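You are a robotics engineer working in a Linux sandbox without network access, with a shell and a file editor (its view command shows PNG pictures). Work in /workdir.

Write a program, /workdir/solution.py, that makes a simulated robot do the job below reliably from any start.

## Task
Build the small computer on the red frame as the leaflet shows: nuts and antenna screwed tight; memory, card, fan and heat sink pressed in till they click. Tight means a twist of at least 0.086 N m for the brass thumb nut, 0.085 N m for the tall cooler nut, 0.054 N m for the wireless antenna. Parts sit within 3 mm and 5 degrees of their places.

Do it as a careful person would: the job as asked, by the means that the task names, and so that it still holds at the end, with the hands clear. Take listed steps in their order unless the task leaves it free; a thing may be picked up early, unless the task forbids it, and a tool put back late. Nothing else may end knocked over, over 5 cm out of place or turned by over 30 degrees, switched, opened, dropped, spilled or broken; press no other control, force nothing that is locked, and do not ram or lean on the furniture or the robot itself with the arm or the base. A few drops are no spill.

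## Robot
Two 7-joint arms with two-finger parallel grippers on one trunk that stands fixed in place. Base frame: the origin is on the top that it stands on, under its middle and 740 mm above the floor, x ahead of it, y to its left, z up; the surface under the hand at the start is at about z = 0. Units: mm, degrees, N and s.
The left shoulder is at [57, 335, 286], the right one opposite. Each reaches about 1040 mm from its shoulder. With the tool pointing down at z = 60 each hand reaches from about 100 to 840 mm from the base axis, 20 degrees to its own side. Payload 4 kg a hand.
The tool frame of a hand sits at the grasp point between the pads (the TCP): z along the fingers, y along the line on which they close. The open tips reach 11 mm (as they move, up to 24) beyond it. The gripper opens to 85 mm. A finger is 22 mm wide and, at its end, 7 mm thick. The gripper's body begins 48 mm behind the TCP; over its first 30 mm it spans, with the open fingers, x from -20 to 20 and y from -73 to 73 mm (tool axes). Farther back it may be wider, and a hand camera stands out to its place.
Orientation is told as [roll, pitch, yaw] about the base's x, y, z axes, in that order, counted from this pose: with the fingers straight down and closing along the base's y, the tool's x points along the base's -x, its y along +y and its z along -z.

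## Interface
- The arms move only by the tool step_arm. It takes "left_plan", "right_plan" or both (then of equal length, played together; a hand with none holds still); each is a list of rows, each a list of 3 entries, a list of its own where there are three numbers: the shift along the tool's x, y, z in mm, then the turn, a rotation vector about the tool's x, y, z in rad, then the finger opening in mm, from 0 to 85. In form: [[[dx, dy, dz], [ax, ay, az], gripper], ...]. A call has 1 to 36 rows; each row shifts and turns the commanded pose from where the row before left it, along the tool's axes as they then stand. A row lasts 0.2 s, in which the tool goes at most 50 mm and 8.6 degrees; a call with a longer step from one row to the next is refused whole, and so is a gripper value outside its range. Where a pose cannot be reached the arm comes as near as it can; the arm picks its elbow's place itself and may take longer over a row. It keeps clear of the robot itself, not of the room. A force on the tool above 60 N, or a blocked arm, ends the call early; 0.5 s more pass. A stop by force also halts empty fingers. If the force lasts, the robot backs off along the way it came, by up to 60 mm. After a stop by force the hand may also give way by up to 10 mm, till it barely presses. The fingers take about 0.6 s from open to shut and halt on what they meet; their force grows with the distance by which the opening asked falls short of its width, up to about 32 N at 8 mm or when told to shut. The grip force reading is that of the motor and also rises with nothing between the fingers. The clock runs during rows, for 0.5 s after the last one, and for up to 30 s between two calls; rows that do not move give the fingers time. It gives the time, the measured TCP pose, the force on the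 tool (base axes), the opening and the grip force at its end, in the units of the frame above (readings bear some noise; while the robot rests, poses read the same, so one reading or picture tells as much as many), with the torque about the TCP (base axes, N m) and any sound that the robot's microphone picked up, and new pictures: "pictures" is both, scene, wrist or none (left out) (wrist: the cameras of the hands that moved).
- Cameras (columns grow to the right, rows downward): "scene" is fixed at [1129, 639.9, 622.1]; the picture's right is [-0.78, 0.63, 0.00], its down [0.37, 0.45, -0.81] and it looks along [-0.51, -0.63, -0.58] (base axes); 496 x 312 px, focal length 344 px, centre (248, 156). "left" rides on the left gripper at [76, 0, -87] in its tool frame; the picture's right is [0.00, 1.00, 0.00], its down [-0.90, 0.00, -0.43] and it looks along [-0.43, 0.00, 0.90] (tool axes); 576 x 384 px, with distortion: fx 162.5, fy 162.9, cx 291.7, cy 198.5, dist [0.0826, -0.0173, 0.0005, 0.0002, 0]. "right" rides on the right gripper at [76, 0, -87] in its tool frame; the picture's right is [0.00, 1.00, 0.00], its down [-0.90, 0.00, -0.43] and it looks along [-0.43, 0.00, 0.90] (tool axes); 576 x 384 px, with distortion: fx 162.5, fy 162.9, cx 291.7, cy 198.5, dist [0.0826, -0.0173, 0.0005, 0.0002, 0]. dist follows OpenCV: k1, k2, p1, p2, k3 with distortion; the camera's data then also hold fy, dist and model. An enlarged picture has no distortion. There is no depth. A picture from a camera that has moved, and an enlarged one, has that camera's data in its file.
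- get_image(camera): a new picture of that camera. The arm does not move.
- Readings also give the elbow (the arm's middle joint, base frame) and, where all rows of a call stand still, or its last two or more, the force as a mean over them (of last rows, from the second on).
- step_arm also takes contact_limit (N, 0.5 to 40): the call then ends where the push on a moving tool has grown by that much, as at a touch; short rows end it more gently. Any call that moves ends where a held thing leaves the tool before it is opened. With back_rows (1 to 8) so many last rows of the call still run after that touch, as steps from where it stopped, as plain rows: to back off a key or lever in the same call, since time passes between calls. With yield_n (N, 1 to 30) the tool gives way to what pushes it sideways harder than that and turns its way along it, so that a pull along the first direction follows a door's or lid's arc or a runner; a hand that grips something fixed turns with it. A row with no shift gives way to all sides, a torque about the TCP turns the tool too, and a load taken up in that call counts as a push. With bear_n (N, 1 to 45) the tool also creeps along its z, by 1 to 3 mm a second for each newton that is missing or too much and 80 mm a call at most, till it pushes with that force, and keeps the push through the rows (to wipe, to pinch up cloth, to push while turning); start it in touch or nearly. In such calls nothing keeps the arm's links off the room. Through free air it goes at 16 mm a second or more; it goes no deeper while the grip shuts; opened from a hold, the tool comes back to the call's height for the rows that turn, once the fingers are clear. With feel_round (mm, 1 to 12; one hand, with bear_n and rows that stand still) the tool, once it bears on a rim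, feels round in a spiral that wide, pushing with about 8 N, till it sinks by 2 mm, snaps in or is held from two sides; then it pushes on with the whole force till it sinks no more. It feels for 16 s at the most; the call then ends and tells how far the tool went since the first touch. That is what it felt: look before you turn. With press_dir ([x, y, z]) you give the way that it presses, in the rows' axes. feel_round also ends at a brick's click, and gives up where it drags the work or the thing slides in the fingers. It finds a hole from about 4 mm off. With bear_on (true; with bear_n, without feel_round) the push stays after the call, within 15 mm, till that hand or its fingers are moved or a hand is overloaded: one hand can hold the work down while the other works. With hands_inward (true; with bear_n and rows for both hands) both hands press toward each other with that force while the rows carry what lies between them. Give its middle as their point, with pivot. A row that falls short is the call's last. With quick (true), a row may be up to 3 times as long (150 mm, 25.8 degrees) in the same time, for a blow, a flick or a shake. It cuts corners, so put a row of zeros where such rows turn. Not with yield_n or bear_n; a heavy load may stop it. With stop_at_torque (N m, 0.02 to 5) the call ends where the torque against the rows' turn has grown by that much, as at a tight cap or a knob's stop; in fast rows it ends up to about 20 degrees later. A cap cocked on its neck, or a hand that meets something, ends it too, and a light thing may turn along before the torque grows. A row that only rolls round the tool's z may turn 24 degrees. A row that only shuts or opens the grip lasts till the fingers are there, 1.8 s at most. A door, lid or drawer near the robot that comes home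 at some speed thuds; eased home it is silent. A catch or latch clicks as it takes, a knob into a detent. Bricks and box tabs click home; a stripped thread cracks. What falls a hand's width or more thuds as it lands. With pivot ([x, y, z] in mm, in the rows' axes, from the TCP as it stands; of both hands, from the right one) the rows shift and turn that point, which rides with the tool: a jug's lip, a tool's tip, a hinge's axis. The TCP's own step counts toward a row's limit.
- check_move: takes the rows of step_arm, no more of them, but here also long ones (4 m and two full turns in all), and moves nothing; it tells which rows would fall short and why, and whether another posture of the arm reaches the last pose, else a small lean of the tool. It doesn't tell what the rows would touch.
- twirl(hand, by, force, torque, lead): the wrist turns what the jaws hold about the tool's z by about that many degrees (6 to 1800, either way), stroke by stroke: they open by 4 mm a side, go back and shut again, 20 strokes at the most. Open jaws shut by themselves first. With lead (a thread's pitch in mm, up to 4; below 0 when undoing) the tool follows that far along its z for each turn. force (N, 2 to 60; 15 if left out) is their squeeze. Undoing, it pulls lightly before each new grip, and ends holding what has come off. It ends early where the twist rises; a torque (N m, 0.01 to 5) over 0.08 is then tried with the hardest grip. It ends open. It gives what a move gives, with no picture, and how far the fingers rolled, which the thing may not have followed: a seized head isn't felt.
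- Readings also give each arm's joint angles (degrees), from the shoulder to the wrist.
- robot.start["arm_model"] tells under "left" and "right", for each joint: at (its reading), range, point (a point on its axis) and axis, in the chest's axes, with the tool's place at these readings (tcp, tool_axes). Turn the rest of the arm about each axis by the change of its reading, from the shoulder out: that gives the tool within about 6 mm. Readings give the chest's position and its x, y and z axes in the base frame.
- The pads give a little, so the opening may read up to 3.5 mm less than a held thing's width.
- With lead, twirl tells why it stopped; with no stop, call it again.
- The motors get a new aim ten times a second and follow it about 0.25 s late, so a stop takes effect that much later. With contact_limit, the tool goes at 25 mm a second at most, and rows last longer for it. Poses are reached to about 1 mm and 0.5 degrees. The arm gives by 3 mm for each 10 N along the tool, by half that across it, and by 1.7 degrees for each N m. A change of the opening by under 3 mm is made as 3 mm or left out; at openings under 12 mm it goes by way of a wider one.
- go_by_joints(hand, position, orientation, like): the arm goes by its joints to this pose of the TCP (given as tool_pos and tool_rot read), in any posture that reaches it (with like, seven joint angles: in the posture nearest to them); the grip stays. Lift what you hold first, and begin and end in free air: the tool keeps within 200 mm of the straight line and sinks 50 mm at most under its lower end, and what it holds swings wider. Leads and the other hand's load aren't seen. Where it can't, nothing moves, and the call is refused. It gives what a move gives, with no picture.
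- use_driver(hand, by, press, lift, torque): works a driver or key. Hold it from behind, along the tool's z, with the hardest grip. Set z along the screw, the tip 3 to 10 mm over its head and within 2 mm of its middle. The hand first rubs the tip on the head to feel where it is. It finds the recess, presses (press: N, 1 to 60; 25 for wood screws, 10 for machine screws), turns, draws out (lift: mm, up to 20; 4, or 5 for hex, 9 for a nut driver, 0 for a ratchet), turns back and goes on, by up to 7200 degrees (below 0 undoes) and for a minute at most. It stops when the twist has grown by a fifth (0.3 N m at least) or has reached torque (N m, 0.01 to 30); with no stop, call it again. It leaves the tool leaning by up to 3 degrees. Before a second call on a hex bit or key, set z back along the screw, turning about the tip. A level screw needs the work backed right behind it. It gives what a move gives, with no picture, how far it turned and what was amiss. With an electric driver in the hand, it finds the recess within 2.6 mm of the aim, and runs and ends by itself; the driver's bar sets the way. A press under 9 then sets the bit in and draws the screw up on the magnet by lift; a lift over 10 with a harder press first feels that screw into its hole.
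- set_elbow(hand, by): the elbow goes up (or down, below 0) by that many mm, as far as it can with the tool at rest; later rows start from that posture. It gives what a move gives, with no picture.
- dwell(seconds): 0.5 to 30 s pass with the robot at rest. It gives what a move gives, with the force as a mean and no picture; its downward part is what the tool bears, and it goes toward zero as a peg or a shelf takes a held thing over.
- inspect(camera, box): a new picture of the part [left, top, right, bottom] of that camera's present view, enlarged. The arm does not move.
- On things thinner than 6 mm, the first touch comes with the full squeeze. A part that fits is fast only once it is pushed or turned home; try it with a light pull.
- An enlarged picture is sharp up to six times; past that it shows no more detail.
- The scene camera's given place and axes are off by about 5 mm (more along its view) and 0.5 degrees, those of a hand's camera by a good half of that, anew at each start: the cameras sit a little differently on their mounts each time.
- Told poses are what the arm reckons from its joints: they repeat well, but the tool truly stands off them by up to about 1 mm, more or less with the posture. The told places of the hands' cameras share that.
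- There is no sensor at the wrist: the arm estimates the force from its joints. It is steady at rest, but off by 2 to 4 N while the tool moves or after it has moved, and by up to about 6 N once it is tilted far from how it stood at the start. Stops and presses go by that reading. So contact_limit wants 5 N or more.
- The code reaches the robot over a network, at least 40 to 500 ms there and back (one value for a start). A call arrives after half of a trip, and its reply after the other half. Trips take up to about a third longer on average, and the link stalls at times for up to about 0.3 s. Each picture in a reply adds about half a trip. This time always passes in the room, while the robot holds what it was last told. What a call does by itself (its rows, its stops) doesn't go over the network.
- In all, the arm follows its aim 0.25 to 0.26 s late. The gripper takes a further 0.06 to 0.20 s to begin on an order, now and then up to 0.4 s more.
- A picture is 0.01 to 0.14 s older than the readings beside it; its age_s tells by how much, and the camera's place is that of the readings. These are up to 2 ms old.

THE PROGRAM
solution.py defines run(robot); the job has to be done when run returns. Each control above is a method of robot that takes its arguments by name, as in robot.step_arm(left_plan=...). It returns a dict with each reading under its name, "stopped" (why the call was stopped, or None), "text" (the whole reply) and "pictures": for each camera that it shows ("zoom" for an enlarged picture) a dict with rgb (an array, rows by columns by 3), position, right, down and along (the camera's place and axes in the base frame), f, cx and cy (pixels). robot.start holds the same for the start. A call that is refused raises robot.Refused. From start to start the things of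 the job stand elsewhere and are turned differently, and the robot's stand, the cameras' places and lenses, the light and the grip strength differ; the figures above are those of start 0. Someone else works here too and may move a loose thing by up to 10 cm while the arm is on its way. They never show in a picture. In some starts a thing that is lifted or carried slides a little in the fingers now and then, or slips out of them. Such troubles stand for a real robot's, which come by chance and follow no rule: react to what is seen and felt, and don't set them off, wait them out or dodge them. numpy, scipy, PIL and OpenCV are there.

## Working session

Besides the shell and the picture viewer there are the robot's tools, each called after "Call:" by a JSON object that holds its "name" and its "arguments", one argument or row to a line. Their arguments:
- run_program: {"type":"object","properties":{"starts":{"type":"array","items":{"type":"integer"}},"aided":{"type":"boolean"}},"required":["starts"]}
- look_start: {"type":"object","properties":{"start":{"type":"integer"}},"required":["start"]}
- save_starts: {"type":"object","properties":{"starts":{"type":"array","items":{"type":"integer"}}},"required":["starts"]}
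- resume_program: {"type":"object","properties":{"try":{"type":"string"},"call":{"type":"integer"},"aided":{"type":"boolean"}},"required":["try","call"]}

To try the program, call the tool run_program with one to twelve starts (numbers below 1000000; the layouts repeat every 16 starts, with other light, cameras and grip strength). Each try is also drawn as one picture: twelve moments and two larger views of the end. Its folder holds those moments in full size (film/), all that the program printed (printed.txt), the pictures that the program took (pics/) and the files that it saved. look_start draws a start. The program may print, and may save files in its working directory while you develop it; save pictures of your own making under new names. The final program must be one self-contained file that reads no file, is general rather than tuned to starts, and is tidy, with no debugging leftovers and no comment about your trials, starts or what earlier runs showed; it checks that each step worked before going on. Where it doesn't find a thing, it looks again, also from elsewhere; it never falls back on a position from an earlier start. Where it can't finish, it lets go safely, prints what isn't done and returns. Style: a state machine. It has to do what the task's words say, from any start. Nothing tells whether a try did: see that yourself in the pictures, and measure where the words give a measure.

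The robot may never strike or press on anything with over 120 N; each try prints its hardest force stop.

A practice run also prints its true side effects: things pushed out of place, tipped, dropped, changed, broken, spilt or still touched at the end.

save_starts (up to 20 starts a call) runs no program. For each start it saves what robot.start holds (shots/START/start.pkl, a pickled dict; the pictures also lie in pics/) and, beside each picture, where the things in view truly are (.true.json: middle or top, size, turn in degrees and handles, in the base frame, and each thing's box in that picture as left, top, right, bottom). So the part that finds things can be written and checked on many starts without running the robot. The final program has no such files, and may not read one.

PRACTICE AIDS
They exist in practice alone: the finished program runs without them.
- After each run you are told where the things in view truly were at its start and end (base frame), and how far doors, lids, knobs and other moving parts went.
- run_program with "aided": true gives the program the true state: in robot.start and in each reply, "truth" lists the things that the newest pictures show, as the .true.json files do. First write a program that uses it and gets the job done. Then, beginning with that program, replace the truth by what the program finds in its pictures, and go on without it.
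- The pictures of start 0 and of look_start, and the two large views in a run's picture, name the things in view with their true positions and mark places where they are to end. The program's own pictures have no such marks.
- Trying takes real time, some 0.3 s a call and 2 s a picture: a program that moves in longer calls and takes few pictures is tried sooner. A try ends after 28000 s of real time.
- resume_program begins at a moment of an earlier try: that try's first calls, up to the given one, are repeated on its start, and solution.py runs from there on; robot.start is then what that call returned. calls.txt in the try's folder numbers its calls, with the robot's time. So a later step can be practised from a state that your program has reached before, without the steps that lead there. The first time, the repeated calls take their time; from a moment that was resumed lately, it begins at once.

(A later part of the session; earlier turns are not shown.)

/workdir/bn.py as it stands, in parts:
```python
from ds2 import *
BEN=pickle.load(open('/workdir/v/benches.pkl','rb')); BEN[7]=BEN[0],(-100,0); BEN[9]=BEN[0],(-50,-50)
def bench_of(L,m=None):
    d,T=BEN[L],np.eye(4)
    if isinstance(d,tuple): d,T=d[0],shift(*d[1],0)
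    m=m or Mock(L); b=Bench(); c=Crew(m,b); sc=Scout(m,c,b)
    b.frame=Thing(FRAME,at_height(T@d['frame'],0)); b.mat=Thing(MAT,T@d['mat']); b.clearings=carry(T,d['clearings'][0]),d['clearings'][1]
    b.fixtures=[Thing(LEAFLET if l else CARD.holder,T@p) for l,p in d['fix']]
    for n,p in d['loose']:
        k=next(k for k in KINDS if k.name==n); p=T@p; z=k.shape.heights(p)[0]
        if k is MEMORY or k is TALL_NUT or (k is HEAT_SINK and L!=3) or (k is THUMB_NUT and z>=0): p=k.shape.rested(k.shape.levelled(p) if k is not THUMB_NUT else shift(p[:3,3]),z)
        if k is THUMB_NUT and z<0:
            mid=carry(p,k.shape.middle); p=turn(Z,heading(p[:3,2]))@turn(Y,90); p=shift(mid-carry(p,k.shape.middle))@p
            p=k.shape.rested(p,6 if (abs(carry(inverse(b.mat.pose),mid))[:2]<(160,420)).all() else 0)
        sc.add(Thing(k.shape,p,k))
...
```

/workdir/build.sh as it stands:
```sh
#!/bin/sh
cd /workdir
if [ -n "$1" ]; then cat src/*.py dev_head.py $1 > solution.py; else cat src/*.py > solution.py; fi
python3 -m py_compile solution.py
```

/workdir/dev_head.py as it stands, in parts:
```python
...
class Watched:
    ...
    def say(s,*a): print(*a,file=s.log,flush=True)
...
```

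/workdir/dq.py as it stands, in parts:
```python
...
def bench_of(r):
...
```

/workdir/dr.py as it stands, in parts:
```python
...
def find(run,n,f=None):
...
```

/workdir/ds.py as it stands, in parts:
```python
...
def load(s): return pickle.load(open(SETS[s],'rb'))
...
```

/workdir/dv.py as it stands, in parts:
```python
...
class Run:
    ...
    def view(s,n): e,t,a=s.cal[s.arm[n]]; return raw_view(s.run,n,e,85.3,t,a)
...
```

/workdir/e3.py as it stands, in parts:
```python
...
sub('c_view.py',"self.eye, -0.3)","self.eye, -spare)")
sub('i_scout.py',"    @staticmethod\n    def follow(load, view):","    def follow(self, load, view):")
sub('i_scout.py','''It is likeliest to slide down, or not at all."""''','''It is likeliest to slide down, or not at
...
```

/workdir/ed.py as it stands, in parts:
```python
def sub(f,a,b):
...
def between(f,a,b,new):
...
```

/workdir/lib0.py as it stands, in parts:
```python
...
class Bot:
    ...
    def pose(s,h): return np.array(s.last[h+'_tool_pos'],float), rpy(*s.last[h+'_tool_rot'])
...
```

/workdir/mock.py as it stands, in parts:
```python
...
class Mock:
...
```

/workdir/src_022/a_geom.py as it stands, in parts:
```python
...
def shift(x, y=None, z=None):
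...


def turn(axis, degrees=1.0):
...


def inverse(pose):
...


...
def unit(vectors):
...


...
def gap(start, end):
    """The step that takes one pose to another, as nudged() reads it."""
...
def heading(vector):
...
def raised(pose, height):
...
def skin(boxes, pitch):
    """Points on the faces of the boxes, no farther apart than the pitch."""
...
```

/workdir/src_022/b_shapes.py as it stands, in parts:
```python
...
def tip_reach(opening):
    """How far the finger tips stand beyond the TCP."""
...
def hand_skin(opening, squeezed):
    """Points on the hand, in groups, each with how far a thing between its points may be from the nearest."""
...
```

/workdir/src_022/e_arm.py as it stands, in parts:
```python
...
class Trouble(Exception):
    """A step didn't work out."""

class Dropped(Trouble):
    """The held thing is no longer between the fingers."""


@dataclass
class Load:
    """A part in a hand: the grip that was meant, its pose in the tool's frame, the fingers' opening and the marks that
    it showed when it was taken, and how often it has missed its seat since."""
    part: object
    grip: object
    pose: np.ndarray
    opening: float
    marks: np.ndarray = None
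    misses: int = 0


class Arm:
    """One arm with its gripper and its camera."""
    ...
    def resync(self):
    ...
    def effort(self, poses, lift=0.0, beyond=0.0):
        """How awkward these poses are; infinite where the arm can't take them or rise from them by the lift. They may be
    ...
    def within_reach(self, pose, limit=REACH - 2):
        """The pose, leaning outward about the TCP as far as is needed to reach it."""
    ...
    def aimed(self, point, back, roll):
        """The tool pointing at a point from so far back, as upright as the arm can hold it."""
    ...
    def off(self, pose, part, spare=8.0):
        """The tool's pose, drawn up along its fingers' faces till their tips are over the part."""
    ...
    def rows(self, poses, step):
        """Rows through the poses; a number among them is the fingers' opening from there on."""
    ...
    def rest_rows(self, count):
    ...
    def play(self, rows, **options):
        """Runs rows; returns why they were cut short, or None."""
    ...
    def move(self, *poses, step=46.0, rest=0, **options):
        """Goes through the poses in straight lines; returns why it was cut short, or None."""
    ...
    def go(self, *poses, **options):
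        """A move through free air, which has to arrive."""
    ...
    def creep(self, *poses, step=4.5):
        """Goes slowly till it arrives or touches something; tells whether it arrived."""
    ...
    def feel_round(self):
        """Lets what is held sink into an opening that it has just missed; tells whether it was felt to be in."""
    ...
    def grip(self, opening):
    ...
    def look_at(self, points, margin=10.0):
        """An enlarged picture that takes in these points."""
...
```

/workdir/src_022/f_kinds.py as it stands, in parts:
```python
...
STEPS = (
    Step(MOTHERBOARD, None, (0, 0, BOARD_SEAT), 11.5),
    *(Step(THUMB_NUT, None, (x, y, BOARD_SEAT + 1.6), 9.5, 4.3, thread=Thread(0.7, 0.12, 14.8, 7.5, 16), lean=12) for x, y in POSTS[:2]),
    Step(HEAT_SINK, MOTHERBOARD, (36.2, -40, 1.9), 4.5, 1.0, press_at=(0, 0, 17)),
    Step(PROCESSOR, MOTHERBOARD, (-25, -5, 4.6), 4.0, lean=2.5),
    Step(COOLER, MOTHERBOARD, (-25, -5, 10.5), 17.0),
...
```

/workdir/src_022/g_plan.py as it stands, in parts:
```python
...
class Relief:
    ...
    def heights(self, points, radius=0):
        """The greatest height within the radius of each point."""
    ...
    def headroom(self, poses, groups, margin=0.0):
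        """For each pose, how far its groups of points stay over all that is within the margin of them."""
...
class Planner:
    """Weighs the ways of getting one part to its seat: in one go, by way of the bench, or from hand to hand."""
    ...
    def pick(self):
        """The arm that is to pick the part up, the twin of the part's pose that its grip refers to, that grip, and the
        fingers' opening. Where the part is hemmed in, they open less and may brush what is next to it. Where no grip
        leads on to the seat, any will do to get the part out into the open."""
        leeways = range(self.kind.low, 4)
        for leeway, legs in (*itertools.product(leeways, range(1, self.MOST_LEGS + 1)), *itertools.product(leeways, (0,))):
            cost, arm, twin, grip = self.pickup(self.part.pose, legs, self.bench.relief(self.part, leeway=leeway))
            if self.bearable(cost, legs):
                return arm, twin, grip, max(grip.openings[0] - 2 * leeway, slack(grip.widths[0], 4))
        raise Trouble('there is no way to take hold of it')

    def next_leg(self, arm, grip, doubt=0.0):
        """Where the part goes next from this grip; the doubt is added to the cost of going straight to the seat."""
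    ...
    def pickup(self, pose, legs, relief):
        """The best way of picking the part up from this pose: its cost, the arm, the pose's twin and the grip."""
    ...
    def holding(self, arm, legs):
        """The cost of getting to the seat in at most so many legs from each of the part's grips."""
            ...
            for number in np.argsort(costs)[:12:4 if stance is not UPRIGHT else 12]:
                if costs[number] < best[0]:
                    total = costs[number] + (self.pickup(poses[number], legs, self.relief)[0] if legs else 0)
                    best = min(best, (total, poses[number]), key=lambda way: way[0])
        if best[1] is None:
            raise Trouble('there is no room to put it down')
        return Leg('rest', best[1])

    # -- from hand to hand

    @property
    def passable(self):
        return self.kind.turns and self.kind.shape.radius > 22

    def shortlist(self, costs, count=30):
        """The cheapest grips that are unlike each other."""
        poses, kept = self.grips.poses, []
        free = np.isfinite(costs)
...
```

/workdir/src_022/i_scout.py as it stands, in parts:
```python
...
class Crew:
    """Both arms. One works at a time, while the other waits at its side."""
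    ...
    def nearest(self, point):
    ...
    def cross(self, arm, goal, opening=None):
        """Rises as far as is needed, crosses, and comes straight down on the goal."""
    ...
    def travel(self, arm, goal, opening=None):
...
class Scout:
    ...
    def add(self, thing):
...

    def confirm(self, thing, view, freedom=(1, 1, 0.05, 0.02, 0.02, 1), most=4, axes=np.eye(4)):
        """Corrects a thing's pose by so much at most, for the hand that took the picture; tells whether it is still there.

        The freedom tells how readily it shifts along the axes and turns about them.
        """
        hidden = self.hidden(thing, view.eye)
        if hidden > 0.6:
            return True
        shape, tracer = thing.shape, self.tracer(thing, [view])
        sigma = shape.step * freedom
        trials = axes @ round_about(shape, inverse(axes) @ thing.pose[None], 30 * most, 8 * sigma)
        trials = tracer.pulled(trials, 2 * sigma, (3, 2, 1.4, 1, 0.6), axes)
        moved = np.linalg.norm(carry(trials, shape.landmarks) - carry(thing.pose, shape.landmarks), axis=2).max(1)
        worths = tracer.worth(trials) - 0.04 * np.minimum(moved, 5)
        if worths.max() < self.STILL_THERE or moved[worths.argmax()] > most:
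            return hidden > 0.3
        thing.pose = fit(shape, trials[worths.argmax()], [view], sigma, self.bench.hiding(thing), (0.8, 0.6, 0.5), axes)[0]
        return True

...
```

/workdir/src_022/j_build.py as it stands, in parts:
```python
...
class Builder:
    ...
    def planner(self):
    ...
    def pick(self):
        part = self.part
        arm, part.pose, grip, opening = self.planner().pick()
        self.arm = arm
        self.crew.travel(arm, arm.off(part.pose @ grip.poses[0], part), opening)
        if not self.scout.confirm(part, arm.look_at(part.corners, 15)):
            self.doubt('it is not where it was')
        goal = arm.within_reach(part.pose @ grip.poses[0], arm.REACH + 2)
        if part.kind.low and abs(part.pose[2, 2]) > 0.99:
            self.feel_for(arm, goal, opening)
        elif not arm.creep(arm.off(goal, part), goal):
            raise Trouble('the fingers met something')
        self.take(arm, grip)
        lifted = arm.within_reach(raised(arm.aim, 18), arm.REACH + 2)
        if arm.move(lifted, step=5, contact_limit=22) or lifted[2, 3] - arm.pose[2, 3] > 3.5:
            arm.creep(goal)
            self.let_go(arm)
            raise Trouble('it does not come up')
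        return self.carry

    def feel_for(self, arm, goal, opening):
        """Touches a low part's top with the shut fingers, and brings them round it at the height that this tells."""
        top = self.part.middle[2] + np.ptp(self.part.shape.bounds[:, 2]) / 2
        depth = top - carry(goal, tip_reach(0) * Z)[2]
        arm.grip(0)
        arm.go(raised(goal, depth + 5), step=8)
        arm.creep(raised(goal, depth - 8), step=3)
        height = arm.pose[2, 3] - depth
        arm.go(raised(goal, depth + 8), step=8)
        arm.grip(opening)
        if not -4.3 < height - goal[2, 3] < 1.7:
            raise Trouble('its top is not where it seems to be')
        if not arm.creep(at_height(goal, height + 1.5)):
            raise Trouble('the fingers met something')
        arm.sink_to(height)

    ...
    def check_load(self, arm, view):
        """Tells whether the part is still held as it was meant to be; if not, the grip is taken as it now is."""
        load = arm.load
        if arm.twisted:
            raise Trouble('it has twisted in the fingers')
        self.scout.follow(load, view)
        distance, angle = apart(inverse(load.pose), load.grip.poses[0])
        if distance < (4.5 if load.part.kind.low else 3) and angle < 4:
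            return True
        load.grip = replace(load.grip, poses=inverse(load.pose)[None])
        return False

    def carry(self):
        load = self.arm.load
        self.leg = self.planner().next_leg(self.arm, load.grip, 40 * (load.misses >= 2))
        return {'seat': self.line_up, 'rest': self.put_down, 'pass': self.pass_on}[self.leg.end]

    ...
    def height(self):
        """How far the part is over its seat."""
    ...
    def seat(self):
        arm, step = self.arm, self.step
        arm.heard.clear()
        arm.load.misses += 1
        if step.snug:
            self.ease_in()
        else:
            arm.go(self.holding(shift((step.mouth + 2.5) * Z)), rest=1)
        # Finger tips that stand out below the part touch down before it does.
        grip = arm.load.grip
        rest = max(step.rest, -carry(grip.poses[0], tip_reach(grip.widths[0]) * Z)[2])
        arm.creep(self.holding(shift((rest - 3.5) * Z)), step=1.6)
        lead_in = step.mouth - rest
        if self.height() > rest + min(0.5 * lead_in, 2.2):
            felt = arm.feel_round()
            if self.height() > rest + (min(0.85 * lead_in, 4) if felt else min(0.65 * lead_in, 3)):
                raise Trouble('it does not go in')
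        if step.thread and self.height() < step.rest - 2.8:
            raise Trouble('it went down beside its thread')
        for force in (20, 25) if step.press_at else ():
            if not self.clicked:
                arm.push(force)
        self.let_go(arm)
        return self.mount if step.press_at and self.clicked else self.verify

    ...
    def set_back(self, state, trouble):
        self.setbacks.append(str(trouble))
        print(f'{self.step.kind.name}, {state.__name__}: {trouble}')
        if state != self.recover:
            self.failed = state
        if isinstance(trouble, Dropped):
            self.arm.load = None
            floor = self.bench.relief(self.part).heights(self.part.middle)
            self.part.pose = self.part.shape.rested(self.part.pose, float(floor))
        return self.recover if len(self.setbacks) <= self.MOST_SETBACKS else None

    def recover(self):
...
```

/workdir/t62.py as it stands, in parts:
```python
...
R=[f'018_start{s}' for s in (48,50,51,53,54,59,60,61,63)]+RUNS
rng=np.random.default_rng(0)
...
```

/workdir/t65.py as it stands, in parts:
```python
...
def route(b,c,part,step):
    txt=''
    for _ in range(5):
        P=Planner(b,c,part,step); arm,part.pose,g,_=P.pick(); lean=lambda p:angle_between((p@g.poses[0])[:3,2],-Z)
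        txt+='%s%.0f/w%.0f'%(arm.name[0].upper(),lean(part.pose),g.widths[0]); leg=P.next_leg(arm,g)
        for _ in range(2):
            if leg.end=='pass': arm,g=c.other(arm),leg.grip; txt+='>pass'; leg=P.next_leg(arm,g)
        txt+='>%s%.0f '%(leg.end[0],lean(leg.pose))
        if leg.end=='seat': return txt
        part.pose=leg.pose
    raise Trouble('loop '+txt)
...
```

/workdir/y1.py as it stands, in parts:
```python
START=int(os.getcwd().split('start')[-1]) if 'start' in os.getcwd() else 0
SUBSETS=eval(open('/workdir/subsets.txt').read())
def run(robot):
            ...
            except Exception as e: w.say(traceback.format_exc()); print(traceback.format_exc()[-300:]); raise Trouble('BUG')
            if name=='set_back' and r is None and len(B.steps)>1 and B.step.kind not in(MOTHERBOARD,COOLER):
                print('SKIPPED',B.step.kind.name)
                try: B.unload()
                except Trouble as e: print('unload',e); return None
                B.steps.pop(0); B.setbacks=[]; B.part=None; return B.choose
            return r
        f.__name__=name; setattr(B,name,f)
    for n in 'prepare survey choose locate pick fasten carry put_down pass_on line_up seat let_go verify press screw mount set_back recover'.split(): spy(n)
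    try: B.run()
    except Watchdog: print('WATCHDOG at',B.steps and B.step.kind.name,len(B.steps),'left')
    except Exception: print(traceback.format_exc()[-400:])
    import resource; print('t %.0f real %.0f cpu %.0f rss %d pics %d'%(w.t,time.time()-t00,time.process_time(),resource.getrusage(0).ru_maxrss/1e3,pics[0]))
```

```bash
cd /workdir && export PYTHONPATH=/workdir OMP_NUM_THREADS=1 && python3 - <<'E'
from ed import *
sub('e_arm.py','''class Dropped(Trouble):
    """The held thing is no longer between the fingers."""
''','''class Dropped(Trouble):
    """The held thing is no longer between the fingers."""


class HemmedIn(Trouble):
    """There is no room for the fingers round a thing."""
''')
sub('e_arm.py','''    it showed when it was taken, and how often it has missed its seat since."""''','''    it showed when it was taken, how often it has missed its seat since, and whether it has slid."""''')
sub('e_arm.py','''    misses: int = 0
''','''    misses: int = 0
    slid: bool = False
''')
sub('g_plan.py',"raise Trouble('there is no way to take hold of it')","raise HemmedIn('there is no way to take hold of it')")
sub('g_plan.py','''    # -- from hand to hand
''','''    # -- out of a tight place

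    def shove(self, arm):
        """The poses between which the shut fingers push the part to where it can be taken hold of."""
        part, relief, best = self.part, self.bench.relief(self.part, leeway=2), (np.inf, None)
        points = carry(part.pose, skin(part.shape.solids, 4))
        sides = part.pose[:2, :3] * np.ptp(part.shape.bounds, axis=0)
        longest = heading(sides[:, np.linalg.norm(sides, axis=0).argmax()])
        for angle in range(0, 360, 15):
            steps = np.arange(0, 181, 5)[:, None] * carry(turn(Z, longest + angle), X)
            sunk = relief.heights(points + steps[:, None]) - points[:, 2]
            stuck = (sunk > 2.5).sum(1)
            free = np.logical_and.accumulate(stuck <= np.minimum.accumulate(stuck) + 2).sum()
            for count in range(4, free, 2):
                cost = count / 4 + part.shape.radius / 15 * (angle % 90 > 0)
                pushes = cost < best[0] and self.pushing(arm, points, steps[:count + 1])
                if not pushes:
                    break
                cost += self.pickup(shift(steps[count - 2] + min(sunk[count].max(), 0) * Z) @ part.pose, 0, self.relief)[0]
                best = min(best, (cost, pushes), key=lambda way: way[0])
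        if best[1] is None:
            raise Trouble('it cannot be pushed into the open')
        return best[1]

    def pushing(self, arm, points, steps):
        """The first and last pose of shut fingers that push the part's points by these steps, if there is room for them."""
        way, middle = unit(steps[-1]), self.part.middle
        points = points[np.abs((points - middle) @ np.cross(Z, way)) < 7]
        along = (points - middle) @ way
        track = middle + (along.min() - 17) * way + np.vstack([steps, steps[-1] + 7 * way])
        floor = self.relief.heights(track, 7).max()
        if points[along < along.min() + 8, 2].max() < floor + 5:
            return None
        starts = np.array([arm.aimed((*track[0, :2], floor + 2), tip_reach(0), roll) for roll in range(-120, 121, 10)])
        hand, costs = hand_skin(0.0, 0.0), arm.effort(starts) + 8 * np.abs((starts[:, :3, 0] @ way) * (starts[:, :3, 1] @ way))
        costs[self.bench.relief().headroom(starts, hand) < 0] = np.inf
        for step in track - track[0]:
            costs[self.relief.headroom(shift(step) @ starts, hand) < 0] = np.inf
        start = starts[costs.argmin()]
        return np.isfinite(costs.min()) and (start, arm.within_reach(shift(track[-1] - track[0]) @ start))

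    # -- from hand to hand
''')
sub('j_build.py','''    def feel_for(self, arm, goal, opening):''','''    def shove(self):
        """Pushes a part that is hemmed in out into the open."""
        arm = self.arm = self.crew.nearest(self.part.middle)
        start, end = self.planner().shove(arm)
        self.crew.travel(arm, arm.off(start, self.part), 0)
        if not arm.creep(start):
            raise Trouble('the fingers met something')
        arm.move(end, step=5, contact_limit=14)
        way = gap(start, arm.pose)[:3] * (1, 1, 0)
        self.part.pose = shift(way - 8 * unit(way)) @ self.part.pose
        arm.go(arm.off(shift(-3 * unit(way)) @ arm.aim, self.part), step=12)
        return self.locate

    def feel_for(self, arm, goal, opening):''')
sub('j_build.py','''        if not self.scout.confirm(part, arm.look_at(part.corners, 15)):
            self.doubt''','''        view = arm.look_at(part.corners, 15)
        slant = 1 - unit(part.middle - view.eye)[2] ** 2
        if not self.scout.confirm(part, view, (1, 1, 0.03 + slant ** 2, 0.02, 0.02, 1), 4, np.eye(4)):
            self.doubt''')
sub('i_scout.py','def confirm(self, thing, view, freedom=(1, 1, 0.05, 0.02, 0.02, 1), most=4, axes=np.eye(4)):','def confirm(self, thing, view, freedom, most, axes):')
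sub('j_build.py','''        load.grip = replace(load.grip, poses=inverse(load.pose)[None])
''','''        load.grip, load.slid = replace(load.grip, poses=inverse(load.pose)[None]), True
''')
sub('j_build.py','''        self.leg = self.planner().next_leg(self.arm, load.grip, 40 * (load.misses >= 2))
''','''        # A nut that is held aslant slides along the camera's line of sight, and it can't be seen how far.
        unsure = load.slid and self.step.thread is not None and load.pose[2, 2] > -0.9
        self.leg = self.planner().next_leg(self.arm, load.grip, 40 * (unsure or load.misses >= 2))
''')
between('j_build.py','''        # Finger tips that stand out below the part touch down before it does.''','''        if step.thread and self.height() < step.rest - 2.8''','''        grip, lead_in = arm.load.grip, step.mouth - step.rest
        tips = carry(grip.poses[0], tip_reach(grip.widths[0]) * Z)[2]
        arm.creep(self.holding(shift((max(step.rest, -tips) - 3.5) * Z)), step=1.6)
        if tips < 0:
            # Finger tips that stand out below the part touch down before it does, so it can't be felt into its place.
            if self.height() > step.mouth + 1.5:
                raise Trouble('it does not go in')
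        elif self.height() > step.rest + min(0.5 * lead_in, 2.2):
            felt = arm.feel_round()
            if self.height() > step.rest + (min(0.85 * lead_in, 4) if felt else min(0.65 * lead_in, 3)):
                raise Trouble('it does not go in')
''')
sub('j_build.py','''        if state != self.recover:
            self.failed = state
''','''        if state != self.recover:
            self.failed = state
''')
sub('j_build.py','''        return self.recover if len(self.setbacks) <= self.MOST_SETBACKS else None
''','''        if len(self.setbacks) > self.MOST_SETBACKS:
            return None
        return self.shove if isinstance(trouble, HemmedIn) else self.recover
''')
E
./build.sh && cat > t80.py <<'E'
from t65 import *
import dr
from dr import *
E
sed -n 1,40p dr.py; cat dq.py; cat ds2.py ds.py | head -30
```

```text
from ds2 import *
def records(run):
    out=[]; f=open(f'/workdir/runs/{run}/D.pkl','rb')
    while True:
        try: out.append(pickle.load(f))
        except Exception: break
    for r in out: r['run']=run
    return out
_z={}
def views_of(r):
    z=_z.setdefault(r['run'],zooms(r['run']))
    return [revive(dict(d,rgb=np.array(Image.open(z[d['n']]).convert('RGB')))) for d in r['views']]
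KIND={k.name:k for k in KINDS}
def find(run,n,f=None):
    return next(r for r in records(run) if any(v['n']==n for v in r['views']) and (f is None and r['f']!='align' or r['f']==f))
ORG={1:(-50,50),2:(-50,-50),6:(-50,-50),9:(-50,-50),4:(-100,0),7:(-100,0),15:(-100,0),10:(-100,-50),12:(-150,50)}
def origin(s): return shift(*np.add((685,-65),ORG.get(s%16,(0,0))),0)
def mounts(run):
    v=records(run)[0]['views'][0]; return inverse(v['tool'])@v['told']
def view_at(run,n,err=np.eye(4),opening=85.3):
    v=View(pic(zooms(run)[n]),err,opening=opening); v.tool=v.told@inverse(TM); v.n=n; return v
TM=mounts('017_start32')
from dr import *
RUNS=[f'017_start{s}' for s in (32,34,35,37,41,44,45)]
def raw_view(run,n,err=np.eye(4),opening=85.3,tones=None,anchor=0):
    p=pic(zooms(run)[n]); p['position']=np.add(p['position'],anchor); v=View(p,err,tones,opening=opening); v.tool=v.told@inverse(Arm.MOUNT); v.n=n; return v
def cal(run,fresh=False):
    f=f'/workdir/v/cal_{run}.pkl'
    if fresh or not os.path.exists(f):
        s=int(run.split('start')[1]); out=[]
        for k in (0,1):
            vs=[raw_view(run,20*k+i) for i in range(5)]; c=calibrate(origin(s),vs[:4],vs[4]); out.append((*c,tone_curves(vs[:4]),carry(origin(s),FRAME.middle)-carry(c[1],FRAME.middle)))
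        pickle.dump(out,open(f,'wb'))
    return pickle.load(open(f,'rb'))
_arm={}
def new_views(r):
    run=r['run']
    if run<'017': return views_of(r)
    if run not in _arm:
        _arm[run]=[m[1] for m in re.findall(r'#(\d+) t\d+ inspect (l|r)',open(f'/workdir/runs/{run}/log.txt').read())]
    cs=[cal(run)['lr'.index(_arm[run][d['n']])] for d in r['views']]
    return [raw_view(run,d['n'],c[0],d['opening'],*c[3:]) for d,c in zip(r['views'],cs)]
def bench_of(r):
    s=r['bench']; b=Bench(); b.frame=Thing(FRAME,s['frame']); b.mat=Thing(MAT,s['mat'])
    b.fixtures=[Thing(LEAFLET if n=='leaflet' else KIND[n[7:]].holder,p) for n,p,_ in s['fixtures']]
    b.loose=[Thing(KIND[n].shape,p,KIND[n],None if h is None else b.fixtures[h]) for n,p,h in s['loose']]
    b.mounted=[Thing(KIND[n].shape,p,KIND[n]) for n,p,h in s['mounted']]
    t=next((t for t in b.loose if 'pose' in r and t.kind.name==r['kind'] and np.allclose(t.pose,r['pose'])),None)
    if t is None and 'kind' in r: t=Thing(KIND[r['kind']].shape,r['pose'],KIND[r['kind']])
    return b,t
TRUE_NAMES={MOTHERBOARD:'mother',SUPPLY:'power',CARD:'card',DRIVE:'drive',MEMORY:'memory',COOLER:'cooler block',FAN:'fan',PROCESSOR:'processor',HEAT_SINK:'sink',THUMB_NUT:'thumb',TALL_NUT:'tall',ANTENNA:'antenna'}
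def truth_of(r,kind,pose):
    m=carry(pose,kind.shape.middle); ts=[t for t in r['truth'] if TRUE_NAMES[kind] in t['name']]
    return min(ts,key=lambda t:np.linalg.norm(m-t['centre'])) if ts else None
def err_of(r,kind,pose):
    t=truth_of(r,kind,pose)
    if t is None: return None
    n=kind.turns; yaw=wrapped((heading(pose[:3,0])-t['yaw']+90)*n)/n if n else 0
    return np.r_[(carry(pose,kind.shape.middle)-t['centre'])[:2],kind.shape.heights(pose)[0]-t['foot_top_z'][0],yaw,angle_between(pose[:3,2],Z),t['tilt']]
if __name__=='__main__':
    print(Arm.MOUNT)
    for run in RUNS:
        for e,F,sup,*_ in cal(run,True): print(re.sub(' +',' ',f'{run} err {G(e)} frame {G(inverse(origin(int(run[9:])))@F)} {sup:.2f}'))
from mock import *
import resource,os
def rss(): return round(resource.getrusage(0).ru_maxrss/1e3)
def pic(f):
    d=json.load(open(f[:-4]+'.json')); d['rgb']=np.array(Image.open(f).convert('RGB')); return d
def zooms(run): return sorted(f for f in glob.glob(f'/workdir/runs/{run}/pics/*_zoom.png'))
FULL=[17,18,19,20,22,24,28,30,31]
def survey_set(s,run='016'):
    """bench with frame, scout, 30 views"""
    m=Mock(s); m.start['pictures']={n:pic(f'/workdir/runs/{run}_start{s}/pics/000_{n}.png') for n in('left','right','scene')}
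    b=Bench(); c=Crew(m,b); sc=Scout(m,c,b); fs=zooms(f'{run}_start{s}'); cache=f'/workdir/v/cal{s}.pkl'; views=[]
    cal=pickle.load(open(cache,'rb')) if os.path.exists(cache) else {}
    if not cal: sc.find_frame(); fr=b.frame.pose
    for k,a in enumerate(c.arms):
        if a.name not in cal:
            vs=[a.view_of(pic(f)) for f in fs[20*k:20*k+5]]; cal[a.name]=calibrate(fr,vs[:4],vs[4]); fr=cal[a.name][1]
        a.mount_error=cal[a.name][0]; b.frame=Thing(FRAME,cal[a.name][1]); views+=[a.view_of(pic(f)) for f in fs[20*k+5:20*k+20]]
    pickle.dump(cal,open(cache,'wb')); return b,sc,views
from t6 import NAMES
def shot_truth(s):
    out={}
    for f in glob.glob(f'/workdir/shots/{s%16}/pics/*.true.json'):
        for t in json.load(open(f))['things']: out[(t['name'],tuple(t['centre']))]=t
    return list(out.values())
def terr(tr,kind,pose):
    m=carry(pose,kind.shape.middle); ts=[t for t in tr if NAMES[kind] in t['name']]
    return min([np.linalg.norm(m-t['centre']) for t in ts] or [-1])
import glob,pickle,json,time,sys
for f in sorted(glob.glob('/workdir/src/*.py')): exec(compile(open(f).read(),f,'exec'))
from PIL import Image
```

```bash
cd /workdir && export PYTHONPATH=/workdir OMP_NUM_THREADS=1 && cat > t80.py <<'E'
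from dq import *
for n in (142,144,146,148):
    r=find('022_start81',n); b,t=bench_of(r); 
    if t not in b.loose: b.loose.append(t)
    t.pose=r['out']; m=Mock(81); c=Crew(m,b); t0=time.process_time()
    P=Planner(b,c,t,STEPS[10])
    try: s,e=P.shove(c.nearest(t.middle)); print(n,t.middle.round(),s[:3,3].round(1),e[:3,3].round(1),s[:3,1].round(2),s[:3,2].round(2),'%.1fs'%(time.process_time()-t0))
    except Trouble as e: print(n,e)
E
python3 t80.py; python3 - <<'E'
s=open('/workdir/t65.py').read()
s=s.replace("        P=Planner(b,c,part,step); arm,part.pose,g,_=P.pick();","""        P=Planner(b,c,part,step)
        try: P.pick()
        except HemmedIn:
            s,e=P.shove(c.nearest(part.middle)); w=gap(s,e)[:3]; p0=part.middle; part.pose=shift(w-8*unit(w))@part.pose; R=b.relief(part); pts=carry(part.pose,part.shape.points); part.pose=raised(part.pose,min((R.heights(pts)-pts[:,2]).max(),0)); print('   shoved',part.kind.name,p0.round(),w.round()); continue
        arm,part.pose,g,_=P.pick();""")
open('/workdir/t65.py','w').write(s)
E
(timeout 250 python3 t65.py 5 0 1 2 4 > v/mc1.txt 2>&1 &  timeout 250 python3 t65.py 6 6 10 12 13 > v/mc2.txt 2>&1; wait); cat v/mc1.txt v/mc2.txt
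```

```text
Traceback (most recent call last):
  File "/workdir/t65.py", line 1, in <module>
    from bn import *
  File "/workdir/bn.py", line 1, in <module>
    from ds2 import *
  File "/workdir/ds2.py", line 1, in <module>
    from mock import *
  File "/workdir/mock.py", line 2, in <module>
    from ds import *
  File "/workdir/ds.py", line 2, in <module>
    for f in sorted(glob.glob('/workdir/src/*.py')): exec(compile(open(f).read(),f,'exec'))
                                                     ~~~~^^^^^^^^^^^^^^^^^^^^^^^^^^^^^^^^^^
  File "/workdir/src/a_geom.py", line 7, in <module>
    import cv2
ModuleNotFoundError: No module named 'cv2'
Traceback (most recent call last):
  File "/workdir/t65.py", line 1, in <module>
    from bn import *
  File "/workdir/bn.py", line 1, in <module>
    from ds2 import *
  File "/workdir/ds2.py", line 1, in <module>
    from mock import *
  File "/workdir/mock.py", line 2, in <module>
    from ds import *
  File "/workdir/ds.py", line 2, in <module>
    for f in sorted(glob.glob('/workdir/src/*.py')): exec(compile(open(f).read(),f,'exec'))
                                                     ~~~~^^^^^^^^^^^^^^^^^^^^^^^^^^^^^^^^^^
  File "/workdir/src/a_geom.py", line 7, in <module>
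    import cv2
ModuleNotFoundError: No module named 'cv2'
Traceback (most recent call last):
  File "/workdir/t80.py", line 1, in <module>
    from dq import *
  File "/workdir/dq.py", line 1, in <module>
    from dr import *
  File "/workdir/dr.py", line 1, in <module>
    from ds2 import *
  File "/workdir/ds2.py", line 1, in <module>
    from mock import *
  File "/workdir/mock.py", line 2, in <module>
    from ds import *
  File "/workdir/ds.py", line 2, in <module>
    for f in sorted(glob.glob('/workdir/src/*.py')): exec(compile(open(f).read(),f,'exec'))
                                                     ~~~~^^^^^^^^^^^^^^^^^^^^^^^^^^^^^^^^^^
  File "/workdir/src/a_geom.py", line 7, in <module>
    import cv2
ModuleNotFoundError: No module named 'cv2'
```

```bash
cd /workdir && export OMP_NUM_THREADS=1 && python3 t80.py; (timeout 280 python3 t65.py 5 0 1 2 4 > v/mc1.txt 2>&1 &  timeout 280 python3 t65.py 6 6 10 12 13 > v/mc2.txt 2>&1; wait); cat v/mc1.txt v/mc2.txt
```

```text
142 [686. 255.  14.] [602.2 253.1  33.2] [679.2 255.   33.2] [1.   0.03 0.  ] [ 0.  0. -1.] 1.3s
144 [686. 255.  14.] [602.1 254.2  33.2] [679.1 254.7  33.2] [ 0.03 -1.    0.  ] [ 0.  0. -1.] 1.2s
146 [686. 254.  14.] [602.8 254.2  33.2] [679.8 254.5  33.2] [1.   0.03 0.  ] [ 0.  0. -1.] 0.9s
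148 [686. 255.  14.] [602.2 253.   33.2] [679.2 254.8  33.2] [1.   0.03 0.  ] [ 0.  0. -1.] 0.7s
10 processor 1 [608. 202.  10.] foot 7  it cannot be pushed into the open
10 tall cooler nut 1 [474.   2.  25.] foot 7 moved it cannot be put anywhere as it is held
10 drive 1 [589.  16.  25.] foot 21  it cannot be pushed into the open
12 brass thumb nut 2 [369. 378.  13.] foot 6  it cannot be pushed into the open
12 tall cooler nut 1 [376. 121.  24.] foot 6 moved there is no room to put it down
12 tall cooler nut 1 [455. -63.  44.] foot 26 moved there is no room to put it down
```

```bash
cd /workdir && python3 - <<'E'
s=open('y1.py').read()
s=s.replace("for n in 'prepare survey choose locate pick ","for n in 'prepare survey choose locate pick shove ")
open('y1.py','w').write(s)
s=s.replace("    try: B.run()\n","""    rng=np.random.default_rng(START); play,cross=Arm.play,Crew.cross; incross=[0]; done=set(); spare=SUBSETS.get('spare',{}).get(START,())
    def crossing(c,arm,*a,**k):
        incross[0]=1
        try: return cross(c,arm,*a,**k)
        finally: incross[0]=0
    def dropping(a,rows,**o):
        st=B.steps and STEPS.index(B.step)
        if not(a.load and incross[0] and st not in done and st not in spare and rows): return play(a,rows,**o)
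        incross[0]+=1
        if incross[0]==2 and len(rows)<6 and rng.random()>.3: return play(a,rows,**o)
        done.add(st); k=int(rng.integers(0,len(rows))); wide=min(85,a.opening+14); load,a.load=a.load,None
        play(a,rows[:k]+[[d,r,wide] for d,r,_ in (rows[k:]+a.rest_rows(2))[:2]]); a.resync(); a.grip(0); a.load=load; load.part.pose=a.pose@load.pose
        w.say('  TESTDROP',load.part.kind.name,load.part.middle); raise Dropped('TEST')
    Arm.play,Crew.cross=dropping,crossing
    try: B.run()
""")
open('y2.py','w').write(s)
A,Bq,C,D=[0,1,2,3,4],[0,4,5,6,7,8],[0,9,10,11,12],[0,12,13,14,15]
sub={'minutes':55,'setbacks':6,'spare':{}}
for s_,l,sp in ((96,A,()),(98,A,(0,)),(106,A,(0,)),(97,Bq,(0,4)),(101,Bq,(0,4)),(108,Bq,(0,4)),(99,C,(0,)),(102,C,(0,)),(103,C,(0,)),(104,C,(0,)),(100,D,()),(105,D,(0,))):
    sub[s_]=l; sub['spare'][s_]=sp
open('subsets.txt','w').write(repr(sub))
E
export OMP_NUM_THREADS=1; ./build.sh && timeout 250 python3 t16.py 0 2>&1 | tail -5; cp -r src src_023; ./build.sh y2.py
```

```text
  cpu grip off by [ 0.   0.   1.3 -0.   0.   0. ] [40.] left 5
The computer is built.
0 t 1202 calls 457 pics 149 cpu 84 rss 197
```

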